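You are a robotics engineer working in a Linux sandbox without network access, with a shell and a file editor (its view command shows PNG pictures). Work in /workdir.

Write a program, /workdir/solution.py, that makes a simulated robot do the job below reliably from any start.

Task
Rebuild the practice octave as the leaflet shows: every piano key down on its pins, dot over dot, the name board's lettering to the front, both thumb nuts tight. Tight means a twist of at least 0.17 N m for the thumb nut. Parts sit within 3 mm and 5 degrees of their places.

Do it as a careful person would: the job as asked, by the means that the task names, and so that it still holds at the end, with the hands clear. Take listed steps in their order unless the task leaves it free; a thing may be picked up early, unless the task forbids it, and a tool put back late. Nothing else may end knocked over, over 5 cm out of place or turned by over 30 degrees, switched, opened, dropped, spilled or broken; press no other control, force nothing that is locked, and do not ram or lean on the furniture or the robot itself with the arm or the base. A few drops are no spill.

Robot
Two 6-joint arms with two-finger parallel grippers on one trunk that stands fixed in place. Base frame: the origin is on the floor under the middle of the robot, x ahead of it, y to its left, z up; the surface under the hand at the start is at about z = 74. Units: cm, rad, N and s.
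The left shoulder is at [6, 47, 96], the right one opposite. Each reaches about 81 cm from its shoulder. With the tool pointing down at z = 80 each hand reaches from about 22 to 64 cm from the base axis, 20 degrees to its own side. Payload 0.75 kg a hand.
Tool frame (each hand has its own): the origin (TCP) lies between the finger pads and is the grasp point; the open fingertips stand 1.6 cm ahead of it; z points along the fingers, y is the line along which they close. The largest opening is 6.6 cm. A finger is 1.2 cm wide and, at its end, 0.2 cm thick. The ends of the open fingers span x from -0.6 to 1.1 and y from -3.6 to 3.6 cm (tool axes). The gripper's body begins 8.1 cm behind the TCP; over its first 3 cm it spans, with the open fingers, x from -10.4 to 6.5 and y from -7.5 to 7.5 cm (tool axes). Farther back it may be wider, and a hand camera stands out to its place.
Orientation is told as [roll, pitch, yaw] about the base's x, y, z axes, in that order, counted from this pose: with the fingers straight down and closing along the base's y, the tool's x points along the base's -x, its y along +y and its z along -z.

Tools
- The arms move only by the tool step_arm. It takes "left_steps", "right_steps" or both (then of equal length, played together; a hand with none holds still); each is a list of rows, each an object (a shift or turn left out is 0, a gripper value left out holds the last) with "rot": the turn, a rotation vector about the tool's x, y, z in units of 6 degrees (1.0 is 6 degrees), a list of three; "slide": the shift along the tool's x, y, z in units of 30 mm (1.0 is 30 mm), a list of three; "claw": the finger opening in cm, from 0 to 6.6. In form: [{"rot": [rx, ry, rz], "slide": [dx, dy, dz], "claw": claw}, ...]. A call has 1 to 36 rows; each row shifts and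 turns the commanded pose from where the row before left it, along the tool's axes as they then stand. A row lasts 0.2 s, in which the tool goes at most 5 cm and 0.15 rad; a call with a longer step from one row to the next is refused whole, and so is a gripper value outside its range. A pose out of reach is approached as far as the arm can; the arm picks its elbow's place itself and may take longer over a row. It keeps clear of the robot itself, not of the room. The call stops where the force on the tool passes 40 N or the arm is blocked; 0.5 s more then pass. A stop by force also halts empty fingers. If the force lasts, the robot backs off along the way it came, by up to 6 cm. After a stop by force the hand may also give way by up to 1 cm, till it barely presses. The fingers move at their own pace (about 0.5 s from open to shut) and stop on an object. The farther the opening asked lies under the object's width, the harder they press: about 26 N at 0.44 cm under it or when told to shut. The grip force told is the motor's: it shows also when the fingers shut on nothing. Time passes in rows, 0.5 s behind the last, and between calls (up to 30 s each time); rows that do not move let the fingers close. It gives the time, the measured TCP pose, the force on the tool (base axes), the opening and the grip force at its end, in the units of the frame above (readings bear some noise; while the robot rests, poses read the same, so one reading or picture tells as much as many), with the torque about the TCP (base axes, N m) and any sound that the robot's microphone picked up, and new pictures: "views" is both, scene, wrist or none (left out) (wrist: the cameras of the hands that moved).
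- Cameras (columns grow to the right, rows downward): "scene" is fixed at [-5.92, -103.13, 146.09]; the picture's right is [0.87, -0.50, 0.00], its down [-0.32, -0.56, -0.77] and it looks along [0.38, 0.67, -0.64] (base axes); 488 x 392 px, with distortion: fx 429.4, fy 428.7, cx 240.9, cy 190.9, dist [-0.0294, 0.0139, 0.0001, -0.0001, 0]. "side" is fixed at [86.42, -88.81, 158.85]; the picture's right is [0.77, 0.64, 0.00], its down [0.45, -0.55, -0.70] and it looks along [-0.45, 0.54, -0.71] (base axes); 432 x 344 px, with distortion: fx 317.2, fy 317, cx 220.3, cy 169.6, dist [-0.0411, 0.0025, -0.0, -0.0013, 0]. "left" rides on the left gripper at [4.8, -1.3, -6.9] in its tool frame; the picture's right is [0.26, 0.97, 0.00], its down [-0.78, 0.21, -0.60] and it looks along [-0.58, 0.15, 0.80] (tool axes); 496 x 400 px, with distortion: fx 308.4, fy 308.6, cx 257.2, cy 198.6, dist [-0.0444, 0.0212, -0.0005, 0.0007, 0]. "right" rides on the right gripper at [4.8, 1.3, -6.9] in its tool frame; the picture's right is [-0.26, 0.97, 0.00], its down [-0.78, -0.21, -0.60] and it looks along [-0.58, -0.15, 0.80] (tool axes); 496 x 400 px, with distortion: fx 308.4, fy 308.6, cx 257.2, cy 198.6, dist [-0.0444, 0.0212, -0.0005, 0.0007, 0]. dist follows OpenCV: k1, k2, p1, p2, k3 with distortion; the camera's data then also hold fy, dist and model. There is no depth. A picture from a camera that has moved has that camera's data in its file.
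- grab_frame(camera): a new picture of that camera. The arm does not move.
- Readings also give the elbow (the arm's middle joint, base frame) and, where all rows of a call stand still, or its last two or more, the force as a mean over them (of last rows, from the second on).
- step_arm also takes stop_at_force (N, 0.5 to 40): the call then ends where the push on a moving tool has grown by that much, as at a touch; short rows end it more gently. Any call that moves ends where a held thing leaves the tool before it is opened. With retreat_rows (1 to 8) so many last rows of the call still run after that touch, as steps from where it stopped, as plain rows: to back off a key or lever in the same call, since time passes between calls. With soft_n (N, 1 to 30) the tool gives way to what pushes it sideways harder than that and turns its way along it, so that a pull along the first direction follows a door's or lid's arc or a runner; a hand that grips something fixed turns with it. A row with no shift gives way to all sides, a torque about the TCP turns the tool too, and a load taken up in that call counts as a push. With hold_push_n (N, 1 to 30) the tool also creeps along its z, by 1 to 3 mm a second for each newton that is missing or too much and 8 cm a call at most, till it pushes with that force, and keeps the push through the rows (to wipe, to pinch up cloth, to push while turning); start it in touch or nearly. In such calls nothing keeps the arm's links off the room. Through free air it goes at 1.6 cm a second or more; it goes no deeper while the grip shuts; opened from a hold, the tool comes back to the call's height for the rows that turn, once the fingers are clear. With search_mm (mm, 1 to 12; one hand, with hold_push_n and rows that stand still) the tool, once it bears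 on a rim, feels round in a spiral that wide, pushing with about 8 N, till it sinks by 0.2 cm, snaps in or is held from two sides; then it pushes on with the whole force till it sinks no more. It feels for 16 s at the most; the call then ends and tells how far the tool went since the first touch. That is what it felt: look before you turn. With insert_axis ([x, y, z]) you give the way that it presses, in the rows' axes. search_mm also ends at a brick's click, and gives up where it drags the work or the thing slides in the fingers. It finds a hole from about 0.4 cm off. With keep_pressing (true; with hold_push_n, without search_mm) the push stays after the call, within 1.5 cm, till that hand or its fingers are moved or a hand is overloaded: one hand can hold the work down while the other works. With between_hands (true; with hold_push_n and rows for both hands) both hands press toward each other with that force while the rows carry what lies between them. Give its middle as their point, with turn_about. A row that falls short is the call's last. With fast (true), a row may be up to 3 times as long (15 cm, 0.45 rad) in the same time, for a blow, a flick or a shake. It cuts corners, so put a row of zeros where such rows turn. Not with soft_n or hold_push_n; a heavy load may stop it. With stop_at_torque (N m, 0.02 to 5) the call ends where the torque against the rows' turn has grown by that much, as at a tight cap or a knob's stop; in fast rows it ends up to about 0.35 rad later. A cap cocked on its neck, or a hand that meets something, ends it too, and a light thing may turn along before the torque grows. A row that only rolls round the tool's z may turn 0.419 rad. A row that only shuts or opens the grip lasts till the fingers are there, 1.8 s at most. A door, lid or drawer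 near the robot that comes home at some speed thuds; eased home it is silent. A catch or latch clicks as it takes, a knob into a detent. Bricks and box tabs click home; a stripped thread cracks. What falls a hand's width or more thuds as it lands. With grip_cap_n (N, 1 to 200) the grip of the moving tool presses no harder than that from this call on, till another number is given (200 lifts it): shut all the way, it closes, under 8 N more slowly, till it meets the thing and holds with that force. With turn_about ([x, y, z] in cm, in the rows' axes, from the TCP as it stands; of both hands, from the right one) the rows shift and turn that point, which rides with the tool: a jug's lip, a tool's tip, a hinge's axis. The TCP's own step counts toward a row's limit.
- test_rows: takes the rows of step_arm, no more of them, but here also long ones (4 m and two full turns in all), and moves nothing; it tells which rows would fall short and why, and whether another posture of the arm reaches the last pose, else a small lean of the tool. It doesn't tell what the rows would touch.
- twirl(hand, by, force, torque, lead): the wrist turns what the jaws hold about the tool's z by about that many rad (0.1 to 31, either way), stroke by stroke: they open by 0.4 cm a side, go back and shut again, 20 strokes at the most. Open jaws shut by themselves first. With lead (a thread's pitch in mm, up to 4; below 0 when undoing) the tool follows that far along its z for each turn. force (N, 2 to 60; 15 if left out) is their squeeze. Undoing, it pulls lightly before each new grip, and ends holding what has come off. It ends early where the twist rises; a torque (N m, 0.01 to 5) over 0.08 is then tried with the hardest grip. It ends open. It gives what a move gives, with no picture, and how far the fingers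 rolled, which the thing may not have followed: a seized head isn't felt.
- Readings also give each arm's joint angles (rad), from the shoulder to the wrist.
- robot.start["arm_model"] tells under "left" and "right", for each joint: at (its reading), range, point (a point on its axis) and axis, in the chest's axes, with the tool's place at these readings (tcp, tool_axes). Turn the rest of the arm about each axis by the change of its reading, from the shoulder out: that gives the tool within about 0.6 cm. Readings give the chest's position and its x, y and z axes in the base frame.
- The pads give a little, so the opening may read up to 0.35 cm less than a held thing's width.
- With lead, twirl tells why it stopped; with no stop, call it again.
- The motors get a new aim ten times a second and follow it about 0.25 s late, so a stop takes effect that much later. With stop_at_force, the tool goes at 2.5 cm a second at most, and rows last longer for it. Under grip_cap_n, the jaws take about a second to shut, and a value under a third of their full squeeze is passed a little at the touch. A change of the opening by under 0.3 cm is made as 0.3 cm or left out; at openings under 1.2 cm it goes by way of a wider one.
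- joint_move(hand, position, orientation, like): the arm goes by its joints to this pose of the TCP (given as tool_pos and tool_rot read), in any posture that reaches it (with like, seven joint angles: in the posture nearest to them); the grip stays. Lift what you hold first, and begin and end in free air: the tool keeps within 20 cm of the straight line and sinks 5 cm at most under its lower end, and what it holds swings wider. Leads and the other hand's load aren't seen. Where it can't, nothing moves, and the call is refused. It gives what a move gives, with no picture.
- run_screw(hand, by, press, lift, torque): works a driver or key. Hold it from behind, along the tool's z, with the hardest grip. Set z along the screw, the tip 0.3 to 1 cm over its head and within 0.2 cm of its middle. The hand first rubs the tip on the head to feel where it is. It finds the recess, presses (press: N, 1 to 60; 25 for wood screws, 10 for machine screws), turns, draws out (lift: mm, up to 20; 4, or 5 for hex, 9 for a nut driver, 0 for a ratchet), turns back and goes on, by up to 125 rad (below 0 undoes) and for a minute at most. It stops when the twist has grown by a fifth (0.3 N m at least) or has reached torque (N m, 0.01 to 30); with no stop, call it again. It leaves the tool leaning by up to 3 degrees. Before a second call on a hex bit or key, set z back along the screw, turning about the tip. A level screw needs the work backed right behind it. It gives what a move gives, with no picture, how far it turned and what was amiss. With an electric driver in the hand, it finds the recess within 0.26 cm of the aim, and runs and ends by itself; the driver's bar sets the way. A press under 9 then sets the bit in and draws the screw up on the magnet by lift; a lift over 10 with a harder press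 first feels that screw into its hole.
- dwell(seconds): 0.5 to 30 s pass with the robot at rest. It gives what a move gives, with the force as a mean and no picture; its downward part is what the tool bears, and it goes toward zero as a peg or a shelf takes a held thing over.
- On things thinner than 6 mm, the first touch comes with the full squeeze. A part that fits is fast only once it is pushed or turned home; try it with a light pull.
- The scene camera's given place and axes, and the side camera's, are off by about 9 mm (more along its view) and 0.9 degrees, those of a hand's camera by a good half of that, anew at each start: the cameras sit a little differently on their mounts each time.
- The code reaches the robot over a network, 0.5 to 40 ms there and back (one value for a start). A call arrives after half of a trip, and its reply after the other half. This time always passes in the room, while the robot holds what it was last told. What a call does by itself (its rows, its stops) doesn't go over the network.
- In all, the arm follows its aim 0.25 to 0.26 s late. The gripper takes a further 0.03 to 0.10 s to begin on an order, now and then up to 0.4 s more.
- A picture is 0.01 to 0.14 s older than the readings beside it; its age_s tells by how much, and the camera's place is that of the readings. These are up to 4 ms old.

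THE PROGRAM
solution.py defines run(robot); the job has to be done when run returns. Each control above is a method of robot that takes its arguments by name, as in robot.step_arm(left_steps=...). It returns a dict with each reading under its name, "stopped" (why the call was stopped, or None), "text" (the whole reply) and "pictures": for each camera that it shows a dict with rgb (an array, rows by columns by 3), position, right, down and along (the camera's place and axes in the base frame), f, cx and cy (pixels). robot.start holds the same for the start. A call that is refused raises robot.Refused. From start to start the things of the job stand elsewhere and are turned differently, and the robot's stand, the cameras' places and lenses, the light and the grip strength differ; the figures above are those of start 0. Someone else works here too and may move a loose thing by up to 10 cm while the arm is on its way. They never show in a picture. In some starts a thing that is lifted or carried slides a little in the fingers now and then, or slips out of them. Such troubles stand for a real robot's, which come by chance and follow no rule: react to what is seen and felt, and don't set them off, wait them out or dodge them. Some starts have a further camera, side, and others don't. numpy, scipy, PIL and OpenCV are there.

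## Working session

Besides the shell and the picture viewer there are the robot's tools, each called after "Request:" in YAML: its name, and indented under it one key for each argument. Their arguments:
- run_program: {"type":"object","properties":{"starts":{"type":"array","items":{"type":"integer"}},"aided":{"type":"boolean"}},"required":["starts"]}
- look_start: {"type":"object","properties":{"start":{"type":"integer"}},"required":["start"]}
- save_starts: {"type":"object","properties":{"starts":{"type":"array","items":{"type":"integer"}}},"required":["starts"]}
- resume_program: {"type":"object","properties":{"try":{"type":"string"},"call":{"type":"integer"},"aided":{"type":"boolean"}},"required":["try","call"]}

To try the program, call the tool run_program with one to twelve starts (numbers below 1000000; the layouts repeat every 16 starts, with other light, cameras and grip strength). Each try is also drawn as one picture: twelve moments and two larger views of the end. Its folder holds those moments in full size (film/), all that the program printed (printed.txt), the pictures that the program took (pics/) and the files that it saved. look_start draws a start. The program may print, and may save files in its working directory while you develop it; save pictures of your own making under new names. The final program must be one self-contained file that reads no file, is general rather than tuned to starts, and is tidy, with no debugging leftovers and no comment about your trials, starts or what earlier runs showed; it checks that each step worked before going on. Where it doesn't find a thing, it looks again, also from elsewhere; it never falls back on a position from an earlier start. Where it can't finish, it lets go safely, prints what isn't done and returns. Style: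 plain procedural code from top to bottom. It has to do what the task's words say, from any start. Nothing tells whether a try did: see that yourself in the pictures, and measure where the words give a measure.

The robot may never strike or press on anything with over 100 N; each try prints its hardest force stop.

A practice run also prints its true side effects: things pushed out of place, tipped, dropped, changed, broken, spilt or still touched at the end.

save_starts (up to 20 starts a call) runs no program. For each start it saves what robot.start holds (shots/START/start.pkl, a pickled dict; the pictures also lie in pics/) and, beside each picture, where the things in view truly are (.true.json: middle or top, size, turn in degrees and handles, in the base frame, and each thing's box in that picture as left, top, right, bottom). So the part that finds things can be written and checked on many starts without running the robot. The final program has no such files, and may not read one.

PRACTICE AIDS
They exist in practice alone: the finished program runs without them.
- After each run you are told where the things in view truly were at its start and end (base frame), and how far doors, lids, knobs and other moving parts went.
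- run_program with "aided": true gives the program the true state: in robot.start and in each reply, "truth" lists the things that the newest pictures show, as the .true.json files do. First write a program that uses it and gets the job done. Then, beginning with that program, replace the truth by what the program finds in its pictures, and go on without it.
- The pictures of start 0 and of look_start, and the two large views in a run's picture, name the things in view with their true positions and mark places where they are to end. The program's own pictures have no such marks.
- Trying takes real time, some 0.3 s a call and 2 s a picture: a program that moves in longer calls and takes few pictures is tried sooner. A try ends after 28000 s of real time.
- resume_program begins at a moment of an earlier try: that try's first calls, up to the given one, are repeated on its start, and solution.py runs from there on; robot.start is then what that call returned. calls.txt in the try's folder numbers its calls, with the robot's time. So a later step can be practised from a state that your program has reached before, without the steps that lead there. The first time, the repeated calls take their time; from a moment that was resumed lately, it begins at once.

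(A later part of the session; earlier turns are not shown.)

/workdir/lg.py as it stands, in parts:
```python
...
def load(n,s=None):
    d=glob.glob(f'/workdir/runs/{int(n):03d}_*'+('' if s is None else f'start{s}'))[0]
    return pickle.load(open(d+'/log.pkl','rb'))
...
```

```bash
cd /workdir; cat src/a_geo.py src/b_fing.py src/c_vis.py src/d_arm.py
```

```text
import itertools
from types import SimpleNamespace as Record

import cv2
import numpy as np
from scipy.spatial import ConvexHull
from scipy.spatial.transform import Rotation

# ---------------------------------------------------------------- poses (4 x 4, cm)

X, Y, Z = np.eye(3)
DOWN = np.diag([-1.0, 1.0, -1.0])


def turn(vector):
    return cv2.Rodrigues(np.array(vector, float))[0]


def turn_vector(matrix):
    return Rotation.from_matrix(matrix).as_rotvec()


def pose(position=(0, 0, 0), matrix=np.eye(3)):
    result = np.eye(4)
    result[:3, :3], result[:3, 3] = matrix, position
    return result


def inverse(a):
    return pose(-a[:3, :3].T @ a[:3, 3], a[:3, :3].T)


def apply(a, points):
    return np.asarray(points) @ a[:3, :3].T + a[:3, 3]


def twist(six):
    return pose(six[:3], turn(six[3:]))


def untwist(a):
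    return np.r_[a[:3, 3], turn_vector(a[:3, :3])]


def shifted(a, shift):
    return pose(a[:3, 3] + shift, a[:3, :3])


def gap(a, b):
    """Shift and turn from pose a to pose b, in the axes that both are given in."""
    return np.r_[b[:3, 3] - a[:3, 3], turn_vector(b[:3, :3] @ a[:3, :3].T)]


def nudged(a, six):
    return pose(a[:3, 3] + six[:3], turn(six[3:]) @ a[:3, :3])


def norm(vector):
    return float(np.linalg.norm(vector))


# ---------------------------------------------------------------- shapes made of convex solids

PAINTS = {
    "table": (88, 122, 98), "board": (222, 174, 112), "wood": (226, 198, 132), "white": (232, 236, 238),
    "black": (42, 40, 42), "mahogany": (108, 56, 50), "felt": (52, 84, 62), "steel": (150, 122, 88),
    "brass": (150, 122, 48), "hole": (62, 52, 36), "finger": (52, 50, 50),
    "red": (222, 70, 74), "orange": (238, 146, 78), "yellow": (232, 226, 80), "green": (66, 164, 82),
    "teal": (66, 176, 190), "blue": (66, 100, 216), "purple": (122, 66, 180), "pink": (232, 156, 206),
}
PAINT = {name: number for number, name in enumerate(PAINTS)}
LOG_PAINTS = np.log(np.array(list(PAINTS.values())) + 15.0)


def solid(points, paint, traced=True):
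    """A convex solid; only the edges of traced solids are sought in pictures."""
    return Record(points=np.array(points, float), paint=PAINT[paint], traced=traced)


def box(xs, ys, zs, paint, traced=True):
    return solid(list(itertools.product(xs, ys, zs)), paint, traced)


def rod(x, y, radius, zs, paint, sides=12, traced=True):
    angles = (np.arange(sides) + 0.5) * 2 * np.pi / sides
    radius = radius * (1 + 3.3 / sides ** 2)
    return solid([(x + radius * np.cos(a), y + radius * np.sin(a), z) for z in zs for a in angles], paint, traced)


def padded(rows, length):
    return rows[np.minimum(np.arange(length), len(rows) - 1)]


def shape(solids):
    """Packs solids into arrays of corners, face planes and edges."""
    all_planes, edges, faces = [], [], []
    for number, item in enumerate(solids):
        planes = ConvexHull(item.points).equations
        planes = planes[np.unique(planes.round(4) + 0.0, axis=0, return_index=True)[1]]
        on_face = np.abs(item.points @ planes[:, :3].T + planes[:, 3]) < 1e-4
        all_planes.append(padded(planes, 18))
        for i, j in itertools.combinations(range(len(planes)), 2) if item.traced else ():
            shared = np.flatnonzero(on_face[:, i] & on_face[:, j])
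            if len(shared) == 2:
                edges.append((number, *shared))
                faces.append((planes[i], planes[j]))
    corners = np.array([padded(item.points, 32) for item in solids])
    edges, faces = np.array(edges, int).reshape(-1, 3), np.array(faces).reshape(-1, 2, 4)
    return Record(corners=corners, planes=np.array(all_planes), paint=np.array([item.paint for item in solids]),
                  edges=edges, ends=corners[edges[:, :1], edges[:, 1:]], faces=faces,
                  sharp=(faces[:, 0, :3] * faces[:, 1, :3]).sum(1) < 0.68,
                  low=corners.min((0, 1)), high=corners.max((0, 1)))


def finger_solids(opening, margin=0.0):
    """The two tapered fingers in the tool's frame, grown by a margin."""
    solids = []
    for side in (1, -1):
        tip = itertools.product((-0.204 - margin, 0.803 + margin), (-0.006 - margin, 0.162 + margin), (1.627 + margin,))
        root = itertools.product((-2.452 - margin, 2.027 + margin), (0.622 - margin, 2.949 + margin), (-4.6,))
        solids.append(solid([(x, side * (opening / 2 + y), z) for x, y, z in (*tip, *root)], "finger"))
    return solids


def finger_mask(opening):
    """What the fingers and their rounded roots hide from the hand's camera."""
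    profile = ((2.1, -4.3), (2.9, -4.7), (3.25, -5.4), (3.1, -6.4), (-2.6, -4.3), (-3.2, -6.4))
    roots = [solid([(x, side * (opening / 2 + y), z) for x, z in profile for y in (0.55, 3.1)], "finger")
             for side in (1, -1)]
    return shape(finger_solids(opening, 0.05) + roots)


# ---------------------------------------------------------------- matching shapes to pictures

def to_pixels(picture, flat):
    """Pixels of points on the camera's plane z = 1."""
    x, y = flat[..., 0], flat[..., 1]
    k1, k2, p1, p2, k3 = picture.get("dist", np.zeros(5))
    r = np.minimum(x * x + y * y, 2.5)
    scale = 1 + r * (k1 + r * (k2 + r * k3))
    column = picture["f"] * (x * scale + 2 * p1 * x * y + p2 * (r + 2 * x * x)) + picture["cx"]
    row = picture.get("fy", picture["f"]) * (y * scale + p1 * (r + 2 * y * y) + 2 * p2 * x * y) + picture["cy"]
    return column.astype(np.float32), row.astype(np.float32)


def colours_at(picture, flat):
    """Colours at a two-dimensional array of such points, and which of them lie in the picture."""
    column, row = to_pixels(picture, flat)
    height, width = picture["rgb"].shape[:2]
    inside = (column > 2) & (column < width - 3) & (row > 2) & (row < height - 3)
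    return cv2.remap(picture["rgb"].astype(np.float32), column, row, cv2.INTER_LINEAR), inside


def cast(bodies, flat):
    """Depth, paint, face normal and body of what each ray meets first; bodies are (shape, pose in camera)."""
    corners = np.concatenate([apply(a, form.corners) for form, a in bodies])
    planes = np.concatenate([form.planes @ inverse(a) for form, a in bodies])
    paints = np.concatenate([form.paint for form, a in bodies])
    owners = np.concatenate([np.full(len(form.paint), n) for n, (form, a) in enumerate(bodies)])
    outline = corners[..., :2] / np.maximum(corners[..., 2:], 1e-3)
    crosses = (corners[..., 2].min(1) < 1e-3)[:, None]
    low, high = np.where(crosses, -9, outline.min(1)), np.where(crosses, 9, outline.max(1))
    near = ((flat[:, :1] > low[:, 0]) & (flat[:, :1] < high[:, 0])
            & (flat[:, 1:] > low[:, 1]) & (flat[:, 1:] < high[:, 1]))
    ray, item = np.nonzero(near)
    tested = planes[item]
    slope = tested[..., 0] * flat[ray, :1] + tested[..., 1] * flat[ray, 1:] + tested[..., 2]
    depth = -tested[..., 3] / np.where(np.abs(slope) < 1e-9, 1e-9, slope)
    entries = np.where(slope < 0, depth, -np.inf)
    entry, face = entries.max(1), entries.argmax(1)
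    hits = np.flatnonzero((entry > 0) & (entry < np.where(slope >= 0, depth, np.inf).min(1)))
    hits = hits[np.argsort(entry[hits])]
    hits = hits[np.unique(ray[hits], return_index=True)[1]]
    met = Record(depth=np.full(len(flat), 999.0), paint=np.full(len(flat), PAINT["table"]),
                 normal=np.zeros((len(flat), 3)), body=np.full(len(flat), -1))
    met.depth[ray[hits]], met.paint[ray[hits]] = entry[hits], paints[item[hits]]
    met.normal[ray[hits]], met.body[ray[hits]] = tested[hits, face[hits], :3], owners[item[hits]]
    return met


def edge_points(form, a, spacing):
    """Points in the camera's frame along those edges of a shape that face it, evenly spaced in the picture."""
    facing = form.faces @ inverse(a)[:, 3] > 0
    chosen = np.flatnonzero(np.where(form.sharp, facing.any(1), facing[:, 0] != facing[:, 1]))
    ends = apply(a, form.ends[chosen])
    walls = np.array([[1, 0, 0.9], [-1, 0, 0.9], [0, 1, 0.72], [0, -1, 0.72], [0, 0, 1]])
    first, last = ends[:, 0] @ walls.T - 0.2, ends[:, 1] @ walls.T - 0.2
    crossing = first / np.where(np.abs(first - last) < 1e-9, 1e-9, first - last)
    begin = np.where(first < 0, np.where(last < 0, 2, crossing), 0).max(1)
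    end = np.where(last < 0, crossing, 1).min(1)
    kept = begin < end
    chosen, ends, begin, end = chosen[kept], ends[kept], begin[kept], end[kept]
    along = ends[:, 1] - ends[:, 0]
    p, q = ends[:, 0] + begin[:, None] * along, ends[:, 0] + end[:, None] * along
    span = q[:, :2] / q[:, 2:] - p[:, :2] / p[:, 2:]
    length = np.linalg.norm(span, axis=1)
    counts = (length / spacing + (chosen * 0.618) % 1).astype(int)
    edge = np.repeat(np.arange(len(counts)), counts)
    share = (np.arange(len(edge)) - np.repeat(np.cumsum(counts) - counts, counts) + 0.5) / counts[edge]
    share = share * p[edge, 2] / (share * p[edge, 2] + (1 - share) * q[edge, 2])
    across = np.c_[-span[edge, 1], span[edge, 0]] / length[edge, None]
    return p[edge] + share[:, None] * (q - p)[edge], across, chosen[edge]


def find_edges(picture, bodies, sought, reach, spacing=6.0, masks=()):
    """For points on the visible edges of the sought bodies: the likeliest edges in the picture across them."""
    pixel = 1 / picture["f"]
    found = [edge_points(*bodies[n], spacing * pixel) for n in sought]
    points, across, edge = (np.concatenate(column) for column in zip(*found))
    body = np.concatenate([np.full(len(item[0]), n) for n, item in zip(sought, found)])
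    flat, count = points[:, :2] / points[:, 2:], len(points)
    met = cast(bodies, np.concatenate([flat - 1.6 * pixel * across, flat + 1.6 * pixel * across, flat]))
    one, two = slice(0, count), slice(count, 2 * count)
    differs = met.paint[one] != met.paint[two]
    bends = (met.normal[one] * met.normal[two]).sum(1) < 0.75
    steps = np.abs(met.depth[one] - met.depth[two]) > 0.04 * points[:, 2]
    keep = (met.depth[2 * count:] > points[:, 2] - 0.08) & (differs | bends | steps)
    keep &= (met.body[one] == body) | (met.body[two] == body)
    if len(masks):
        keep &= cast(masks, flat).depth > points[:, 2]
    change = (LOG_PAINTS[met.paint[two]] - LOG_PAINTS[met.paint[one]])[keep]
    seen = Record(points=points[keep], across=across[keep], flat=flat[keep], body=body[keep], edge=edge[keep],
                  clear=differs[keep], offsets=np.zeros((keep.sum(), 4)), odds=np.zeros((keep.sum(), 4)),
                  inside=np.zeros(keep.sum(), bool))
    if not keep.any():
        return seen

    stations = np.arange(-reach - 3, reach + 4)
    line = seen.flat[:, None] + stations[:, None] * pixel * seen.across[:, None]
    sideways = (seen.across[:, ::-1] * [pixel, -pixel])[:, None]
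    profile, inside = colours_at(picture, line)
    for side in (-1.3, 1.3):
        profile += colours_at(picture, line + side * sideways)[0]
    profile /= 3
    slope = np.linalg.norm(profile[:, 4:-2] - profile[:, 2:-4], axis=2)
    logs = np.log(profile + 15)
    step = (logs[:, 5:-1] + logs[:, 6:] - logs[:, 1:-5] - logs[:, :-6]) / 2
    miss = step - change[:, None]
    spread = (0.3 ** 2 * np.ones((3, 3)) + 0.075 ** 2 * np.eye(3)
              + 0.35 ** 2 * change[:, :, None] * change[:, None, :])
    likeness = np.exp(-0.4 * np.einsum("nsi,nij,nsj->ns", miss, np.linalg.inv(spread), miss, optimize=True))
    contrast = (slope / (profile[:, 3:-3].mean(2) + 25)) ** 2
    odds = (likeness + 0.01) * contrast / (contrast + 0.2 ** 2) * (inside[:, :-6] & inside[:, 6:])
    odds[:, 1:-1] *= (slope[:, 1:-1] >= slope[:, :-2]) & (slope[:, 1:-1] > slope[:, 2:])
    best = 1 + np.argsort(-odds[:, 1:-1], axis=1)[:, :4]
    before, peak, after = (np.take_along_axis(slope, best + k, 1) for k in (-1, 0, 1))
    seen.offsets = best - reach + np.clip(0.5 * (after - before) / (np.abs(2 * peak - before - after) + 1e-6), -1, 1)
    seen.odds = np.take_along_axis(odds, best, 1) * np.where(seen.clear, 1.0, 0.35)[:, None]
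    seen.inside = inside[:, reach] & inside[:, reach + 6]
    return seen


def assign(seen, moved, blur):
    """Residuals and weights of edge points that have moved so many pixels, for a given uncertainty."""
    miss = seen.offsets - moved[:, None]
    odds = seen.odds * np.exp(-0.5 * (miss / blur) ** 2)
    total = odds.sum(1) + 1e-9
    return (odds * miss).sum(1) / total, total / (total + 0.08)


def edge_jacobian(points, across, focal, a):
    """Pixels across the edges per unit of a twist in the frame a (a pose in the camera's frame)."""
    slope = focal * np.c_[across, -(across * points[:, :2]).sum(1) / points[:, 2]] / points[:, 2:]
    return np.c_[slope @ a[:3, :3], np.cross(points - a[:3, 3], slope) @ a[:3, :3]]


# ---------------------------------------------------------------- the arms

UPPER_ARM, FOREARM, HAND, ELBOW_LEAN = 30.594, 30.0, 20.0, 0.1974
REACH = UPPER_ARM + FOREARM - 0.15
JOINT_LOW = np.array([-2.0, -1.2, 0.0, -2.2, 0.25, -3.0])
JOINT_HIGH = np.array([2.0, 1.21, 2.9, 2.2, 2.15, 3.0])
FRICTION = np.array([0.0027, 0.0156, 0.0083, 0.0024, 0.004, 0.003])


def tool_poses(arm, q):
    """Tool poses for rows of six joint angles."""
    upper, fore = q[:, 1] + ELBOW_LEAN, q[:, 1] + q[:, 2]
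    out = UPPER_ARM * np.sin(upper) + FOREARM * np.sin(fore)
    wrist = np.c_[out * np.cos(q[:, 0]), out * np.sin(q[:, 0]), UPPER_ARM * np.cos(upper) + FOREARM * np.cos(fore)]
    poses = np.tile(np.eye(4), (len(q), 1, 1))
    poses[:, :3, :3] = (Rotation.from_euler("ZY", np.c_[q[:, 0], fore]) * Rotation.from_euler("ZYZ", q[:, 3:])).as_matrix()
    poses[:, :3, 3] = arm.shoulder + wrist + HAND * poses[:, :3, 2]
    return poses


def wrists(arm, poses):
    return poses[:, :3, 3] - HAND * poses[:, :3, 2] - arm.shoulder


def joints_for(arm, poses):
    """Joint angles for these tool poses; a wrist that is too far out is drawn in."""
    poses = np.reshape(poses, (-1, 4, 4))
    wrist = wrists(arm, poses)
    span = np.clip(np.linalg.norm(wrist, axis=1), 1.0, UPPER_ARM + FOREARM - 0.01)
    line = np.arctan2(np.hypot(wrist[:, 0], wrist[:, 1]), wrist[:, 2])
    upper = line - np.arccos((span ** 2 + UPPER_ARM ** 2 - FOREARM ** 2) / (2 * span * UPPER_ARM))
    fore = line + np.arccos((span ** 2 + FOREARM ** 2 - UPPER_ARM ** 2) / (2 * span * FOREARM))
    heading = np.arctan2(wrist[:, 1], wrist[:, 0])
    rest = Rotation.from_euler("ZY", np.c_[heading, fore]).inv().as_matrix() @ poses[:, :3, :3]
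    return np.c_[heading, upper - ELBOW_LEAN, fore - upper + ELBOW_LEAN, np.arctan2(rest[:, 1, 2], rest[:, 0, 2]),
                 np.arccos(np.clip(rest[:, 2, 2], -1, 1)), np.arctan2(rest[:, 2, 1], -rest[:, 2, 0])]


def spare_reach(arm, poses):
    """How many cm each pose lies inside the arm's reach; below zero where a joint cannot take it."""
    poses = np.reshape(poses, (-1, 4, 4))
    q = joints_for(arm, poses) - arm.offsets
    room = np.minimum(q - JOINT_LOW, JOINT_HIGH - q).min(1)
    return np.minimum(REACH - np.linalg.norm(wrists(arm, poses), axis=1), 40 * room)


def hand_pose(position, yaw=0.0, pitch=0.0, roll=0.0):
    return pose(position, Rotation.from_euler("xyz", [roll, pitch, yaw]).as_matrix() @ DOWN)


def lean_and_yaw(arm, a):
    """A tool pose as a lean from straight down and a yaw, the latter counted as the wrist is wound."""
    axis = np.cross(-Z, a[:3, 2])
    lean = axis / max(norm(axis), 1e-9) * np.arctan2(norm(axis), -a[2, 2])
    upright = turn(-lean) @ a[:3, :3] @ DOWN
    q = joints_for(arm, a)[0]
    wound = q[0] - q[5] - q[3] * np.cos(q[4])
    return lean, wound + (np.arctan2(upright[1, 0], upright[0, 0]) - wound + np.pi) % (2 * np.pi) - np.pi


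def route(arm, stations, pace=1.0):
    """Poses, one a row, on straight lines through the stations."""
    poses = []
    for a, b in zip(stations, stations[1:]):
        (lean, yaw), (next_lean, next_yaw) = lean_and_yaw(arm, a), lean_and_yaw(arm, b)
        angle = np.hypot(norm(next_lean - lean), next_yaw - yaw)
        count = int(max(norm(b[:3, 3] - a[:3, 3]) / 3.6, angle / 0.115) / pace) + 1
        for share in np.arange(1, count + 1) / count:
            matrix = turn(lean + share * (next_lean - lean)) @ turn(Z * (yaw + share * (next_yaw - yaw))) @ DOWN
            poses.append(pose(a[:3, 3] + share * (b[:3, 3] - a[:3, 3]), matrix))
    return np.array(poses)


def read_arms(bench, reply):
    """Takes in the readings of a reply; arm.pose is where the tool truly is, as far as the calibration tells."""
    bench.reply = reply
    for arm in bench.arms:
        roll, pitch, yaw = reply[arm.side + "_tool_rot"]
        arm.read = hand_pose(reply[arm.side + "_tool_pos"], yaw, pitch, roll)
        arm.joints = joints_for(arm, arm.read)[0]
        arm.pose = tool_poses(arm, arm.joints[None] + arm.offsets)[0]
        arm.opening = max(reply[arm.side + "_grip_width"], 0.0)


def make_arm(reply, side):
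    shoulder = np.add(reply["chest position"], reply["arm_model"][side]["point"][1])
    return Record(side=side, sign=1 if side == "left" else -1, shoulder=shoulder, offsets=np.zeros(6), aim=None,
                  mount=None, held=None)


def rows_to(arm, aims):
    """Rows that take the commanded pose through the aims."""
    rows = []
    for aim in aims:
        whole = untwist(inverse(arm.aim) @ aim)
        for left in range(int(max(norm(whole[:3]) / 4.9, norm(whole[3:]) / 0.147)) + 1, 0, -1):
            step = untwist(inverse(arm.aim) @ aim) / left
            rows.append({"slide": (step[:3] / 3).tolist(), "rot": (step[3:] / np.radians(6)).tolist()})
            arm.aim = arm.aim @ twist(step)
    return rows


def play(bench, arm, rows, **options):
    """Plays rows; tells whether they ran to their end."""
    for first in range(0, len(rows), 36):
        read_arms(bench, bench.robot.step_arm(**{arm.side + "_steps": rows[first:first + 36]}, **options))
        if bench.reply["stopped"]:
            arm.aim = arm.read
            return False
    return True


def move(bench, arm, *stations, claw=None, pace=1.0, **options):
    """Moves through true tool poses; each joint is led by its friction, and the lead is taken back at the end."""
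    q = joints_for(arm, [arm.pose, *route(arm, [arm.pose, *stations], pace)]) - arm.offsets
    led = q[1:] + FRICTION * np.clip(np.diff(q, axis=0) / 0.001, -1, 1)
    rows = rows_to(arm, tool_poses(arm, np.vstack([led, led[-1], led[-1], q[-1]])))
    if claw is not None:
        rows[0]["claw"] = claw
    return play(bench, arm, rows, **options)
```

```bash
cd /workdir; cat models_dev.py bundle.py fit_finger.py fit_parts.py fit_parts2.py ortho.py show.py tmp/v.py tmp/z.py; ls start0 start0/pics runs shots | head -120
```

```text
from bundle import *
def toolpose(r,h): return pose(r[h+'_tool_pos'],Rotation.from_euler('xyz',r[h+'_tool_rot']).as_matrix()@DOWN)
def mount(r,h,err): 
    C=inverse(toolpose(r,h))@campose(r['pictures'][h]); return nudged(C,np.array(err))
ERR0={'right':[-0.336,-0.387,0.327,-0.001,0,-0.004],'left':[0.431,0.726,-0.474,-0.007,-0.006,0.001]}
DOTS=['red','orange','yellow','green','teal','blue','purple','pink']
FP=dict(W=12.,Lb=28.,T=1.2,pitch=2.4,dx=2.4,dr=.8,wx=4.45,wr=.7,fh=.2,bx=8.4,br=.6,b0=7.55,b1=4.7,b2=.45,b3=-2.3,b4=-5.1,fpr=.17,fph=1.4,bph=1.4,
  rx=17.,rw=.5,ry=9.9,rh=1.0,pr=.17,ph=3.2,d1=4.9,d2=12.,dy=11.05,dwr=.3,dh=.8,sx=.55,sy=8.35,sr=.2,sh=.8,
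  px0=14.,px1=16.2,py0=9.75,py1=12.,pz=6.,pzs=3.3,pw=.55,pwy=.5,qx0=22.,qx1=24.2,qy0=9.8,qy1=12.,qz=3.3,stx=23.1,sty=10.9,str=.3,sth=2.,kx0=25.1,kx1=27.4,ky=10.,kz=.7,kz2=1.0,kin=0.02)
for i,y in enumerate([9.5,7.8,6.25,4.7,3.2,1.7,.2,-1.3,-2.9,-4.4,-5.9,-7.4,-9.4]): FP[f'p{i}']=y
def frame_solids(p):
    T=p['T']; S=[box((p['L0'],p['Lb']),(-p['W'],p['W']),(0,T),'board')]
    for i,c in enumerate(DOTS):
        y=(3.5-i)*p['pitch']
        S+=[rod(p['dx'],y,p['dr'],(T-.02,T+.005),c,16),rod(p['wx'],y,p['wr'],(T,T+p['fh']),'felt',16),rod(p['wx'],y,p['fpr'],(T+p['fh'],T+p['fph']),'steel')]
    for i in range(5): S+=[rod(p['bx'],p[f'b{i}'],p['br'],(T,T+p['fh']),'felt',16),rod(p['bx'],p[f'b{i}'],p['fpr'],(T+p['fh'],T+p['bph']),'steel')]
    S.append(box((p['rx']-p['rw'],p['rx']+p['rw']),(-p['ry'],p['ry']),(T,T+p['rh']),'board'))
    for i in range(13): S.append(rod(p['rx'],p[f'p{i}'],p['pr'],(T+p['rh'],T+p['ph']),'steel'))
    for g in (1,-1):
        S+=[rod(p[k],g*p['dy'],p['dwr'],(T,T+p['dh']),'board') for k in ('d1','d2')]
        S.append(rod(p['sx'],g*p['sy'],p['sr'],(T,T+p['sh']),'steel'))
        ys=(g*p['py0'],g*p['py1'])
        S+=[box((p['px0'],p['px1']),ys,(T,T+p['pzs']),'mahogany'),box((p['px0'],p['px0']+p['pw']),ys,(T+p['pzs'],T+p['pz']),'mahogany'),box((p['px1']-p['pw'],p['px1']),ys,(T+p['pzs'],T+p['pz']),'mahogany'),box((p['px0']+p['pw'],p['px1']-p['pw']),(g*(p['py1']-p['pwy']),g*p['py1']),(T+p['pzs'],T+p['pz']),'mahogany')]
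        S+=[box((p['qx0'],p['qx1']),(g*p['qy0'],g*p['qy1']),(T,T+p['qz']),'mahogany'),rod(p['stx'],g*p['sty'],p['str'],(T+p['qz'],T+p['qz']+p['sth']),'brass')]
    S+=[box((p['kx0'],p['kx1']),(-p['ky'],p['ky']),(T,T+p['kz']),'board'),box((p['kx0']+p['kin'],p['kx1']-p['kin']),(-p['ky']+p['kin'],p['ky']-p['kin']),(T+p['kz'],T+p['kz2']),'felt')]
    return S
from dev import *
import json
def fit_cam(pic,bodies_w,C,sought,masks=(),sched=((20,8),(12,4),(6,2),(4,1)),sig=(1,1,1,.06,.06,.06)):
    # C camera pose in world
    C0=C.copy(); W=np.diag(1/np.array(sig)**2)
    for reach,blur in sched:
        s=find_edges(pic,[(f,inverse(C)@a) for f,a in bodies_w],sought,reach,masks=masks)
        if not len(s.flat): return C,0,0
        J=-edge_jacobian(s.points,s.across,pic['f'],np.eye(4)); d=np.zeros(6); e0=untwist(inverse(C0)@C)
        for b in np.geomspace(blur,blur/2,6):
            r,w=assign(s,J@d,b); w2=w/(b*b*4)
            d+=np.linalg.solve((J.T*w2)@J+W,(J.T*w2)@r-W@(e0+d))
        C=C@twist(d)
    return C,w[s.clear&s.inside].mean(),np.sqrt((w*r*r).sum()/w.sum())
def bundle(build,par,free,pics,cams,masks,iters=4,reach=5,blur=1.5,fixcam=False,prior=0.3,camprior=None,verbose=True):
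    """build(par)-> list of (solids, pose) ; optimises free params and camera poses"""
    for it in range(iters):
        B=build(par); shapes=[(shape(s),a) for s,a in B]
        def ends(B2): return [apply(a,np.array([padded(i.points,32) for i in s])[f.edges[:,:1],f.edges[:,1:]]) for (s,a),(f,_) in zip(B2,shapes)]
        E0=ends(B); dE=[]
        for k in free:
            p2=dict(par); p2[k]+=1e-3; dE.append([(a-b)/1e-3 for a,b in zip(ends(build(p2)),E0)])
        dE=[np.array([d[n] for d in dE]) for n in range(len(B))]
        n=len(free); data=[]
        for pic,C,m in zip(pics,cams,masks):
            sought=[i for i in range(len(B)) if len(shapes[i][0].edges)]
            s=find_edges(pic,[(f,inverse(C)@a) for f,a in shapes],sought,reach,4,masks=m)
            Jc=-edge_jacobian(s.points,s.across,pic['f'],np.eye(4)); g=-Jc[:,:3]@C[:3,:3].T; Pw=apply(C,s.points)
            Jp=np.zeros((len(Pw),n))
            for b in sought:
                k=s.body==b; e=E0[b][s.edge[k]]; t=((Pw[k]-e[:,0])*(e[:,1]-e[:,0])).sum(1)/((e[:,1]-e[:,0])**2).sum(1)
                d=dE[b][:,s.edge[k]]; Jp[k]=np.einsum('pni,ni->np',d[:,:,0]*(1-t)[:,None]+d[:,:,1]*t[:,None],g[k])
            data.append((s,Jp,Jc))
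        x=np.zeros(n); dc=np.zeros((len(pics),6))
        for b in np.geomspace(blur,blur*0.6,6):
            H=np.eye(n)/prior**2*10; g=-H@x; keep=[]; rs=[]
            for i,(s,Jp,Jc) in enumerate(data):
                r,w=assign(s,Jp@x+Jc@dc[i],b); rs.append((np.sqrt((w*r*r).sum()/(w.sum()+1e-9)),w.mean()))
                Hcc=(Jc.T*w)@Jc+np.diag([1,1,1,300,300,300.])*(1e9 if fixcam else 1); Hpc=(Jp.T*w)@Jc; gc=(Jc.T*w)@r; Hi=np.linalg.inv(Hcc)
                H=H+(Jp.T*w)@Jp-Hpc@Hi@Hpc.T; g=g+(Jp.T*w)@r-Hpc@Hi@gc; keep.append((Hi,Hpc,gc))
            dx=np.linalg.solve(H,g); x+=dx
            for i,(Hi,Hpc,gc) in enumerate(keep): dc[i]+=Hi@(gc-Hpc.T@dx)
        for k,v in zip(free,x): par[k]+=v
        for i in range(len(cams)): cams[i]=cams[i]@twist(dc[i])
        if verbose: print('it',it,'rms,w',np.mean(rs,0),'maxstep',abs(x).max().round(3))
    return dict(zip(free,np.sqrt(np.diag(np.linalg.inv(H)))))
def pp(par,sd=None): print(' '.join(f"{k}={v:.3f}"+(f"({sd[k]:.2f})" if sd and k in sd and sd[k]>0.015 else '') for k,v in par.items()))
from bundle import *
s,L=load(4)
F=[(e['r'],h) for e in L if e['tag']=='fing' for h in e['r']['pictures']]
def toolpose(r,h): return pose(r[h+'_tool_pos'],Rotation.from_euler('xyz',r[h+'_tool_rot']).as_matrix()@DOWN)
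par=dict(x0=0.144,x1=1.149,zt=1.253,g=0.0,t=0.12,xa=-1.6,xb=2.55,s=0.33,tb=1.0,xc=2.55)
ZB=-4.6
def fingers(p,w):
    out=[]
    for sg in (1,-1):
        y=w/2+p['g']
        pts=[(x,sg*yy,p['zt']) for x in (p['x0'],p['x1']) for yy in (y,y+p['t'])]
        pts+=[(p['xa'],sg*(y+p['s']),ZB),(p['xb'],sg*(y+p['s']),ZB),(p['xa'],sg*(y+p['s']+p['tb']),ZB),(p['xb'],sg*(y+p['s']+p['tb']),ZB)]
        out.append(solid(pts,'finger'))
    return out
def fit(views,cams,par,free,sched):
    # views: (pic,w,camidx); shared cameras
    for reach,blur in sched:
        n=len(free); N=n+6*len(cams); data=[]
        for pic,w,ci in views:
            so=fingers(par,w); f=shape(so); C=cams[ci]
            s=find_edges(pic,[(f,inverse(C))],[0],reach,4)
            Pw=apply(C,s.points); k=s.clear&(Pw[:,2]>-3.6)&s.inside
            def ends(so): return np.array([padded(i.points,32) for i in so])[f.edges[:,:1],f.edges[:,1:]]
            E0=ends(so); e=E0[s.edge]; t=((Pw-e[:,0])*(e[:,1]-e[:,0])).sum(1)/((e[:,1]-e[:,0])**2).sum(1)
            J=np.zeros((len(Pw),N)); Jc=-edge_jacobian(s.points,s.across,pic['f'],np.eye(4)); g=-Jc[:,:3]@C[:3,:3].T
            J[:,n+6*ci:n+6*ci+6]=Jc
            for i,kk in enumerate(free):
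                p2=dict(par); p2[kk]+=1e-3; d=((ends(fingers(p2,w))-E0)/1e-3)[s.edge]
                J[:,i]=((d[:,0]*(1-t)[:,None]+d[:,1]*t[:,None])*g).sum(1)
            s.odds*=k[:,None]; data.append((s,J,k))
        x=np.zeros(N); W=np.r_[np.full(n,0.1),np.tile(np.r_[[1/.4**2]*3,[1/.01**2]*3],len(cams))]*0.5
        e0=np.r_[np.zeros(n),np.concatenate([untwist(inverse(a)@b) for a,b in zip(cams0,cams)])]
        for b in np.geomspace(blur,blur/2,8):
            H=np.diag(W); g=-W*(e0+x); st=[]
            for s,J,k in data:
                r,w=assign(s,J@x,b); st.append((np.sqrt((w*r*r).sum()/(w.sum()+1e-9)),w[k].mean())); w=w/max(b,0.7)**2/4; H=H+(J.T*w)@J; g=g+(J.T*w)@r
            x+=np.linalg.solve(H,g)
        for i,kk in enumerate(free): par[kk]+=x[i]
        for i in range(len(cams)): cams[i]=cams[i]@twist(x[n+6*i:n+6*i+6])
    return np.array(st)
views=[(r['pictures'][h],max(r[h+'_grip_width'],0),0 if h=='right' else 1) for r,h in F[:10]]
cams0=[inverse(toolpose(r,h))@campose(r['pictures'][h]) for r,h in F[:2]]; cams=[pickle.load(open('tmp/C0.pkl','rb')),cams0[1].copy()]
S=((30,14),(20,8),(10,4),(5,2),(4,1))
fit(views,cams,par,[],S)
print(fit(views,cams,par,['x0','g','t','xa','xb','s','tb'],S[2:]+S[3:])); pp(par)
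for sn in range(1,16):
    d=pickle.load(open(f'shots/{sn}/start.pkl','rb'))
    for h in ('right','left'):
        views.append((d['pictures'][h],d[h+'_grip_width'],len(cams))); cams0.append(inverse(toolpose(d,h))@campose(d['pictures'][h])); cams.append(cams0[-1].copy())
fit(views,cams,par,[],((45,20),)+S)
st=fit(views,cams,par,['x0','x1','zt','g','t','xa','xb','s','tb'],S[2:]+S[3:]); pp(par); print(st[10:].T)
E=np.array([np.r_[b[:3,3]-a[:3,3],turn_vector(b[:3,:3]@a[:3,:3].T)] for a,b in zip(cams0,cams)]); print(E.mean(0),E.std(0)); print(E[:12])
print(np.array([c[:3,3] for c in cams0[::2]]).std(0))
mont([overlay(views[k][0],[(shape(fingers(par,views[k][1])),inverse(cams[views[k][2]]))],scale=1,rot=False,spacing=5) for k in (0,1,4,5,8,9,12,15,19)],'tmp/a.png',1,3)
from models_dev import *
import ex_lib as xl
s,L=load(5); xl.load_arm(s)
FF=[d for d in pickle.load(open('tmp/ff3.pkl','rb')) if isinstance(d,dict)][0]
print({k:round(float(v),3) for k,v in FF.items()})
OFF={'right':np.array([0,.003,-.002,.053,-.012,.014]),'left':np.zeros(6)}
def cam_of(r,h):
    T=toolpose(r,h); q=xl.ik(h,T,xl.joints(h,r)); return xl.fk(h,q+OFF[h])@mount(r,h,ERR0[h])
BY=[8.701,5.872,3.053,1.674,-1.015,-3.700,-6.380,-8.233]
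P=dict(H=1.8,hw=1.11,hl=4.5,L=26,wl=13.2,dx=2.0,dr=.75,hx=15.2,hr=.22,th=.05,ldx=24.9,ldr=.5,
  bw=.6,bL=21.3,bl=8.5,bz=.7,bH=3.0,btw=.45,btx=.5,btb=.05,bbw=.55,bbx=.1,bhx=10.5,bh=1.8,
  cw=1.2,cl=6,ch=4.4,cs=3.0,cf=3.0,sw=.55,sl=11.95,sH=2.2,nw=.45,nl=11,nH=3.5,nf=.15,rl=11.9,rw=1.0,rH=.8,rhx=10.743,rhr=.33,ur=1.1,uH=1.0,uhr=.27)
for i,c in enumerate(DOTS):
    y=BY[i]-(3.5-i)*2.35; w=1.11-abs(y) if c in('red','yellow','green','purple','pink') else .6
    P[c+'_y']=y; P[c+'_w']=w
def white(p,c):
    y,w,H=p[c+'_y'],p[c+'_w'],p['H']; z=H-p['th']; ys=(y-w,y+w)
    if c=='pink': S=[box((0,p['L']),(-p['hw'],p['hw']),(0,z),'wood'),box((0,p['wl']),(-p['hw'],p['hw']),(z,H),'white')]
    else: S=[box((0,p['hl']),(-p['hw'],p['hw']),(0,z),'wood'),box((p['hl'],p['L']),ys,(0,z),'wood'),box((0,p['hl']),(-p['hw'],p['hw']),(z,H),'white'),box((p['hl'],p['wl']),ys,(z,H),'white')]
    return S+[rod(p['dx'],0,p['dr'],(H-.02,H+.005),c,16),rod(p['hx'],y,p['hr'],(z-.02,z+.005),'hole')]
def black(p):
    w=p['bw']; h=p['bh']
    top=[(x,g*p['bbw'],h) for x in (p['bbx'],p['bl']) for g in (1,-1)]+[(x,g*p['btw'],p['bH']) for x in (p['btx'],p['bl']-p['btb']) for g in (1,-1)]
    return [box((0,p['bl']),(-w,w),(0,p['bz']),'wood'),box((p['bl'],p['bL']),(-w,w),(0,h),'wood'),box((0,p['bl']),(-w,w),(p['bz'],h),'black'),solid(top,'black'),rod(p['bhx'],0,p['hr'],(h-.02,h+.005),'hole')]
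def cheek(p):
    l=p['cl']; return [solid([(x,g*p['cw'],z) for g in (1,-1) for x,z in ((-l,0),(l,0),(l,p['ch']),(-l+p['cs'],p['ch']),(-l,p['cf']))],'mahogany')]
def strip(p): return [box((-p['sl'],p['sl']),(-p['sw'],p['sw']),(0,p['sH']),'mahogany')]
def name(p): return [box((-p['nl'],p['nl']),(-p['nw'],p['nw']),(0,p['nH']),'black')]
def rail(p): return [box((-p['rl'],p['rl']),(-p['rw'],p['rw']),(0,p['rH']),'board')]+[rod(g*p['rhx'],0,p['rhr'],(p['rH']-.02,p['rH']+.005),'hole') for g in (1,-1)]
def nut(p): return [rod(0,0,p['ur'],(0,p['uH']),'brass',16),rod(0,0,p['uhr'],(p['uH']-.02,p['uH']+.005),'hole')]
def front(c,yaw,half):
    a=np.radians(yaw+90); return (c[0]-half*np.cos(a),c[1]-half*np.sin(a),a)
items={'red':front((34.3,-47),-85,13),'orange':front((37.2,6.7),-91,13),'yellow':front((32.8,-57.8),-92,13),'green':front((33,-7),-89,13),'teal':front((33.5,16.4),-92,13),'blue':front((33.9,-71.8),-61,13),'purple':front((29,.6),-91,13),'pink':front((34.5,-52.1),-90,13),
 'k0':front((36.6,11),-90,10.65),'k1':front((34.3,-3.2),-90,10.65),'k2':front((34.1,-39.8),-89,10.65),'k3':front((36,-62.2),-90,10.65),'k4':front((34.1,22.9),-80,10.65),
 'c0':(54.9,-34.6,np.radians(104)),'c1':(62,-51.5,np.radians(260)),'s0':(58,-2.3,np.radians(-88)),'n0':(55,3,np.radians(-88)),'r0':(50,-55,1.6),'u0':(57,-48,0),'u1':(57,-55,0),'f0':(21.34,-24.59,0.02)}
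for k,v in items.items():
    for a,b in zip('xya',v): P[f'{k}.{a}']=b
def solids(p,k):
    if k in DOTS: return white(p,k)
    return {'k':black,'c':cheek,'s':strip,'n':name,'r':rail,'u':nut,'f':lambda p:frame_solids(FF)}[k[0]](p)
def build_for(keys): return lambda p:[(solids(p,k),pose([p[k+'.x'],p[k+'.y'],74],turn([0,0,p[k+'.a']]))) for k in keys]
V={h:[e['r'] for e in L if e['tag']==h[0].upper()] for h in ('right','left')}
def ground(r,h,C,uv,z):
    p=r['pictures'][h]; u,v=495-uv[0],399-uv[1]
    f=cv2.undistortPoints(np.array([[[u,v]]],float),np.array([[p['f'],0,p['cx']],[0,p['fy'],p['cy']],[0,0,1]]),np.array(p['dist']))[0,0]
    d=C[:3,:3]@np.r_[f,1]; return C[:3,3]+d*(z-C[2,3])/d[2]
def masks_of(r,h): return [(finger_mask(r[h+'_grip_width']),inverse(mount(r,h,ERR0[h])))]
if __name__=='__main__':
    r=V['right'][2]; C=cam_of(r,'right')
    for uv,z in (((132,148),74.8),((341,92),74.8),((166,101),75),((245,77),75)): print(ground(r,'right',C,uv,z))
    r=V['left'][8]; C=cam_of(r,'left')
    for uv,z in (((180,70),74),((372,112),74),((466,104),74)): print(ground(r,'left',C,uv,z))
    ims=[]
    for h,i in (('right',2),('right',7),('left',8),('left',5)):
        r=V[h][i]; C=cam_of(r,h); ims.append(overlay(r['pictures'][h],[(shape(so),inverse(C)@a) for so,a in build_for(items)(P)],masks=masks_of(r,h),scale=2))
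    mont(ims,'tmp/a.png',0.9,2)
from fit_parts import *
from scipy.optimize import least_squares
KR=['red','yellow','blue','pink','k2','k3']; KL=['orange','green','teal','purple','k0','k1','k4']
def fit_off(h,idx,keys,sched):
    B=[(shape(so),a) for so,a in build_for(keys)(P)]
    for reach,blur in sched:
        data=[]
        for i in idx:
            r=V[h][i]; T=toolpose(r,h); q=xl.ik(h,T,xl.joints(h,r)); U,J=xl.fk(h,q+OFF[h],True); C=U@mount(r,h,ERR0[h])
            s=find_edges(r['pictures'][h],[(f,inverse(C)@a) for f,a in B],range(len(B)),reach,masks=masks_of(r,h))
            if not len(s.flat): continue
            Jw=-edge_jacobian(s.points,s.across,308,inverse(C)@pose(U[:3,3]))
            data.append((s,Jw@J))
        x=np.zeros(6)
        for b in np.geomspace(blur,blur/2,8):
            H=np.eye(6)/0.03**2; g=-H@(x+OFF[h]); ws=[]
            for s,J in data:
                r,w=assign(s,J@x,b); ws.append(w.mean()); w=w/b**2/30; H=H+(J.T*w)@J; g=g+(J.T*w)@r
            x+=np.linalg.solve(H,g)
        OFF[h]=OFF[h]+x; print(h,OFF[h],np.mean(ws))
S=((40,20),(30,14),(20,8),(12,5),(8,3))
OFF['right'][0]=0.025
fit_off('right',range(18),KR,S[2:]); 
fit_off('left',[0,10],KL,S);fit_off('left',range(15),KL,S[1:])
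# rough starts
r=V['right'][2]; C=cam_of(r,'right'); g=[ground(r,'right',C,uv,z) for uv,z in (((132,144),74.8),((341,91),74.8),((166,101),75),((245,77),75))]
P['r0.x'],P['r0.y']=(g[0]+g[1])[:2]/2; P['r0.a']=np.arctan2(*(g[0]-g[1])[1::-1]); P['u0.x'],P['u0.y']=g[2][:2]; P['u1.x'],P['u1.y']=g[3][:2]
r=V['left'][8]; C=cam_of(r,'left'); g=[ground(r,'left',C,uv,z) for uv,z in (((180,72),74),((372,113),74))]; print(g)
P['n0.x'],P['n0.y']=(g[0]+g[1])[:2]/2+[.45,0]; P['n0.a']=np.arctan2(*(g[1]-g[0])[1::-1])
a=OFF['right'][0]; c=np.array([6,-47.]); P['f0.x'],P['f0.y']=c+turn([0,0,a])[:2,:2]@(np.array([21.34,-24.59])-c); P['f0.a']+=a
out={}
for h,keys,idx in (('right',KR+['c1','r0','u0','u1','f0'],[i for i in range(29) if i not in(22,27)]),('left',KL+['s0','n0','f0'],range(22))):
    pics=[V[h][i]['pictures'][h] for i in idx]; cams=[cam_of(V[h][i],h) for i in idx]; masks=[masks_of(V[h][i],h) for i in idx]
    B=build_for(keys); poses=[f'{k}.{a}' for k in keys for a in 'xya' if not(k[0]=='u' and a=='a')]
    big={'right':['rl','rw','rH','rhx','ur','uH','cs','cf'],'left':['nl','nw','nH']}[h]
    for reach,blur in ((14,6),(10,4),(7,2.5)): bundle(B,P,poses+big+(['hl','wl','dx','bl','hx','bhx'] if h=='right' else []),pics,cams,masks,iters=2,reach=reach,blur=blur,fixcam=reach>12,prior=0.5)
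    if h=='right': free=[k for k in P if '.' not in k and k[0] not in 'sn' and '_' not in k and k not in('ldx','ldr','L')]
    else: free=['sw','sl','sH','nw','nl','nH']
    free+=[c+e for c in keys if c in DOTS and c!='pink' for e in('_y','_w')]+(['pink_y'] if h=='right' else [])
    sd=bundle(B,P,poses+free,pics,cams,masks,iters=5,reach=4,blur=1.2); pp({k:P[k] for k in free+poses},sd)
    out[h]=(idx,cams)
pickle.dump((P,out,OFF),open('tmp/parts.pkl','wb'))
ims=[]
for h,i in (('right',2),('right',13),('right',20),('left',8)):
    r=V[h][i]; C=out[h][1][list(out[h][0]).index(i)]; ims.append(overlay(r['pictures'][h],[(shape(so),inverse(C)@a) for so,a in build_for(items)(P)],masks=masks_of(r,h),scale=2))
mont(ims,'tmp/a.png',0.95,2)
import numpy as np, cv2, pickle, json
from show import mont
def proj(p,X):
    R=np.array([p['right'],p['down'],p['along']]); Xc=(X-np.array(p['position']))@R.T
    x=Xc[...,0]/Xc[...,2]; y=Xc[...,1]/Xc[...,2]; k1,k2,p1,p2,k3=p['dist']; r=x*x+y*y
    d=1+k1*r+k2*r*r
    return np.stack([p['f']*(x*d+2*p1*x*y+p2*(r+2*x*x))+p['cx'],p['fy']*(y*d+p1*(r+2*y*y)+2*p2*x*y)+p['cy']],-1)
def ortho(p,s=5,z=75):
    xs=np.arange(88,14,-1/s); ys=np.arange(58,-85,-1/s)
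    X=np.stack([*np.meshgrid(xs,ys,indexing='ij'),np.full((len(xs),len(ys)),z)],-1)
    uv=proj(p,X).astype(np.float32)
    im=cv2.remap(p['rgb'][...,::-1].copy(),uv[...,0],uv[...,1],cv2.INTER_CUBIC)
    return im
if __name__=='__main__':
    ims=[]
    for st in range(16):
        d=pickle.load(open(f'shots/{st}/start.pkl','rb'))
        s=4.5
        a=ortho(d['pictures']['scene'],s); b=ortho(d['pictures']['side'],s)
        def dark(i): 
            f=cv2.blur(i,(9,9)).astype(int); return (f.max(2)<85)&(f[...,1]-f[...,2]<6)
        m=dark(a)&~dark(b); m=cv2.morphologyEx(m.astype(np.uint8),cv2.MORPH_OPEN,np.ones((13,13)));m=cv2.dilate(m,np.ones((15,15)))>0
        a[m]=b[m]
        for y in (47,-47):
            for r in (59,74): cv2.circle(a,(int((58-y)*s),int((88-6)*s)),int(r*s),(255,255,0) if r<60 else (0,0,255),1)
        cv2.putText(a,str(st),(5,25),0,0.9,(255,255,255),2)
        ims.append(a)
    mont(ims,'tmp/a.png',1,3)
import sys, cv2, numpy as np
def mont(paths, out, scale=1, cols=2):
    ims=[cv2.imread(p) if isinstance(p,str) else p for p in paths]
    ims=[cv2.resize(i,None,fx=scale,fy=scale,interpolation=cv2.INTER_CUBIC) for i in ims]
    h=max(i.shape[0] for i in ims); w=max(i.shape[1] for i in ims)
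    rows=(len(ims)+cols-1)//cols
    M=np.zeros((rows*h,cols*w,3),np.uint8)
    for k,i in enumerate(ims):
        M[k//cols*h:k//cols*h+i.shape[0],k%cols*w:k%cols*w+i.shape[1]]=i
    cv2.imwrite(out,M)
if __name__=='__main__':
    mont(sys.argv[4:],sys.argv[1],float(sys.argv[2]),int(sys.argv[3]))
import sys; sys.path.insert(0,'/workdir')
from dev import *
n=int(sys.argv[1]); tag=sys.argv[2]; idx=eval(sys.argv[3]); sc=float(sys.argv[4]); cols=int(sys.argv[5]); out=sys.argv[6] if len(sys.argv)>6 else 'a'
s,L=load(n)
P=[(h,p) for e in L if e['tag'].startswith(tag) for h,p in e['r'].get('pictures',{}).items()]
ims=[]
for i in idx:
    if i>=len(P): break
    im=bgr(P[i][1],P[i][0] in('left','right')); cv2.putText(im,str(i),(5,20),0,0.6,(0,255,255),2); ims.append(im)
mont(ims,f'/workdir/tmp/{out}.png',sc,cols); print(len(P))
import sys; sys.path.insert(0,'/workdir')
from dev import *
def pics(n,tag):
    s,L=load(n); return [(h,p) for e in L if e['tag'].startswith(tag) for h,p in e['r'].get('pictures',{}).items()]
def zoom(items,out,cols,size=(600,450),gamma=0.7):
    ims=[]
    for (h,p),(x0,y0,x1,y1) in items:
        im=bgr(p,h in('left','right'))[y0:y1,x0:x1]; f=min(size[0]/im.shape[1],size[1]/im.shape[0])
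        im=cv2.resize(im,None,fx=f,fy=f,interpolation=cv2.INTER_CUBIC); ims.append((255*(im/255.)**gamma).astype(np.uint8))
    mont(ims,f'/workdir/tmp/{out}.png',1,cols)
runs:
002_start0
003_start0
004_start0
005_start0
006_start0
007_start0
007_start1
007_start2
007_start3
007_start4
007_start5
007_start6
007_start7
008_start10
008_start11
008_start12
008_start13
008_start14
008_start15
008_start8
008_start9

shots:
0
1
10
11
12
13
14
15
2
3
4
5
6
7
8
9

start0:
pics

start0/pics:
000_left.json
000_left.png
000_right.json
000_right.png
000_scene.json
000_scene.png
000_side.json
000_side.png
```

View /workdir/start0/pics/000_scene.png

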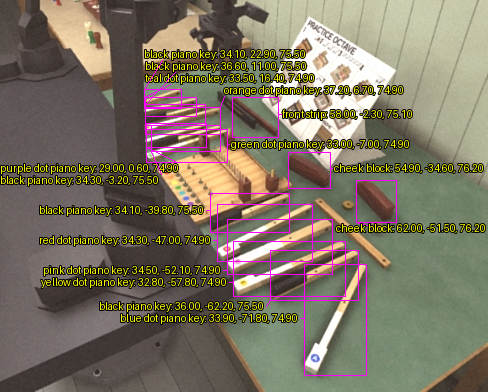

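```bash
cd /workdir; python ortho.py; python - <<'E'
import pickle
P=pickle.load(open('tmp/parts.pkl','rb'))[0]
print({k:round(float(v),3) for k,v in P.items() if '.' not in k})
FF=[d for d in pickle.load(open('tmp/ff3.pkl','rb')) if isinstance(d,dict)][0]
print({k:round(float(v),3) for k,v in FF.items()})
E
```

```text
{'H': 1.665, 'hw': 1.126, 'hl': 4.517, 'L': 26.0, 'wl': 12.788, 'dx': 1.831, 'dr': 0.787, 'hx': 15.235, 'hr': 0.228, 'th': 0.0, 'ldx': 24.9, 'ldr': 0.5, 'bw': 0.62, 'bL': 21.262, 'bl': 7.804, 'bz': 0.704, 'bH': 2.813, 'btw': 0.506, 'btx': 0.559, 'btb': 0.015, 'bbw': 0.579, 'bbx': 0.023, 'bhx': 10.506, 'bh': 1.662, 'cw': 1.183, 'cl': 5.938, 'ch': 4.266, 'cs': 2.97, 'cf': 2.85, 'sw': 0.539, 'sl': 11.888, 'sH': 1.994, 'nw': 0.509, 'nl': 11.079, 'nH': 3.191, 'nf': 0.15, 'rl': 11.899, 'rw': 0.876, 'rH': 1.074, 'rhx': 10.729, 'rhr': 0.341, 'ur': 1.234, 'uH': 1.325, 'uhr': 0.322, 'red_y': 0.484, 'red_w': 0.634, 'orange_y': -0.001, 'orange_w': 0.635, 'yellow_y': -0.491, 'yellow_w': 0.638, 'green_y': 0.494, 'green_w': 0.642, 'teal_y': 0.164, 'teal_w': 0.637, 'blue_y': -0.167, 'blue_w': 0.621, 'purple_y': -0.494, 'purple_w': 0.635, 'pink_y': -0.01, 'pink_w': 1.102}
{'W': 11.881, 'Lb': 26.489, 'T': 1.386, 'pitch': 2.35, 'dx': 0.996, 'dr': 0.794, 'wx': 3.0, 'wr': 0.704, 'fh': 0.083, 'bx': 6.799, 'br': 0.601, 'b0': 7.285, 'b1': 4.464, 'b2': 0.335, 'b3': -2.351, 'b4': -5.037, 'fpr': 0.171, 'fph': 1.295, 'bph': 1.304, 'rx': 15.184, 'rw': 0.446, 'ry': 9.331, 'rh': 1.153, 'pr': 0.177, 'ph': 3.746, 'd1': 2.801, 'd2': 9.799, 'dy': 10.736, 'dwr': 0.304, 'dh': 0.913, 'sx': -0.799, 'sy': 7.988, 'sr': 0.199, 'sh': 0.647, 'px0': 12.116, 'px1': 14.258, 'py0': 9.574, 'py1': 11.908, 'pz': 5.775, 'pzs': 3.233, 'pw': 0.483, 'pwy': 0.687, 'qx0': 19.801, 'qx1': 22.144, 'qy0': 9.566, 'qy1':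 11.906, 'qz': 3.891, 'stx': 20.975, 'sty': 10.743, 'str': 0.267, 'sth': 2.138, 'kx0': 23.234, 'kx1': 25.537, 'ky': 9.416, 'kz': 1.031, 'kz2': 1.047, 'kin': 0.03, 'p0': 8.701, 'p1': 7.284, 'p2': 5.872, 'p3': 4.463, 'p4': 3.053, 'p5': 1.674, 'p6': 0.33, 'p7': -1.015, 'p8': -2.356, 'p9': -3.7, 'p10': -5.041, 'p11': -6.38, 'p12': -8.233, 'L0': -1.364}
```

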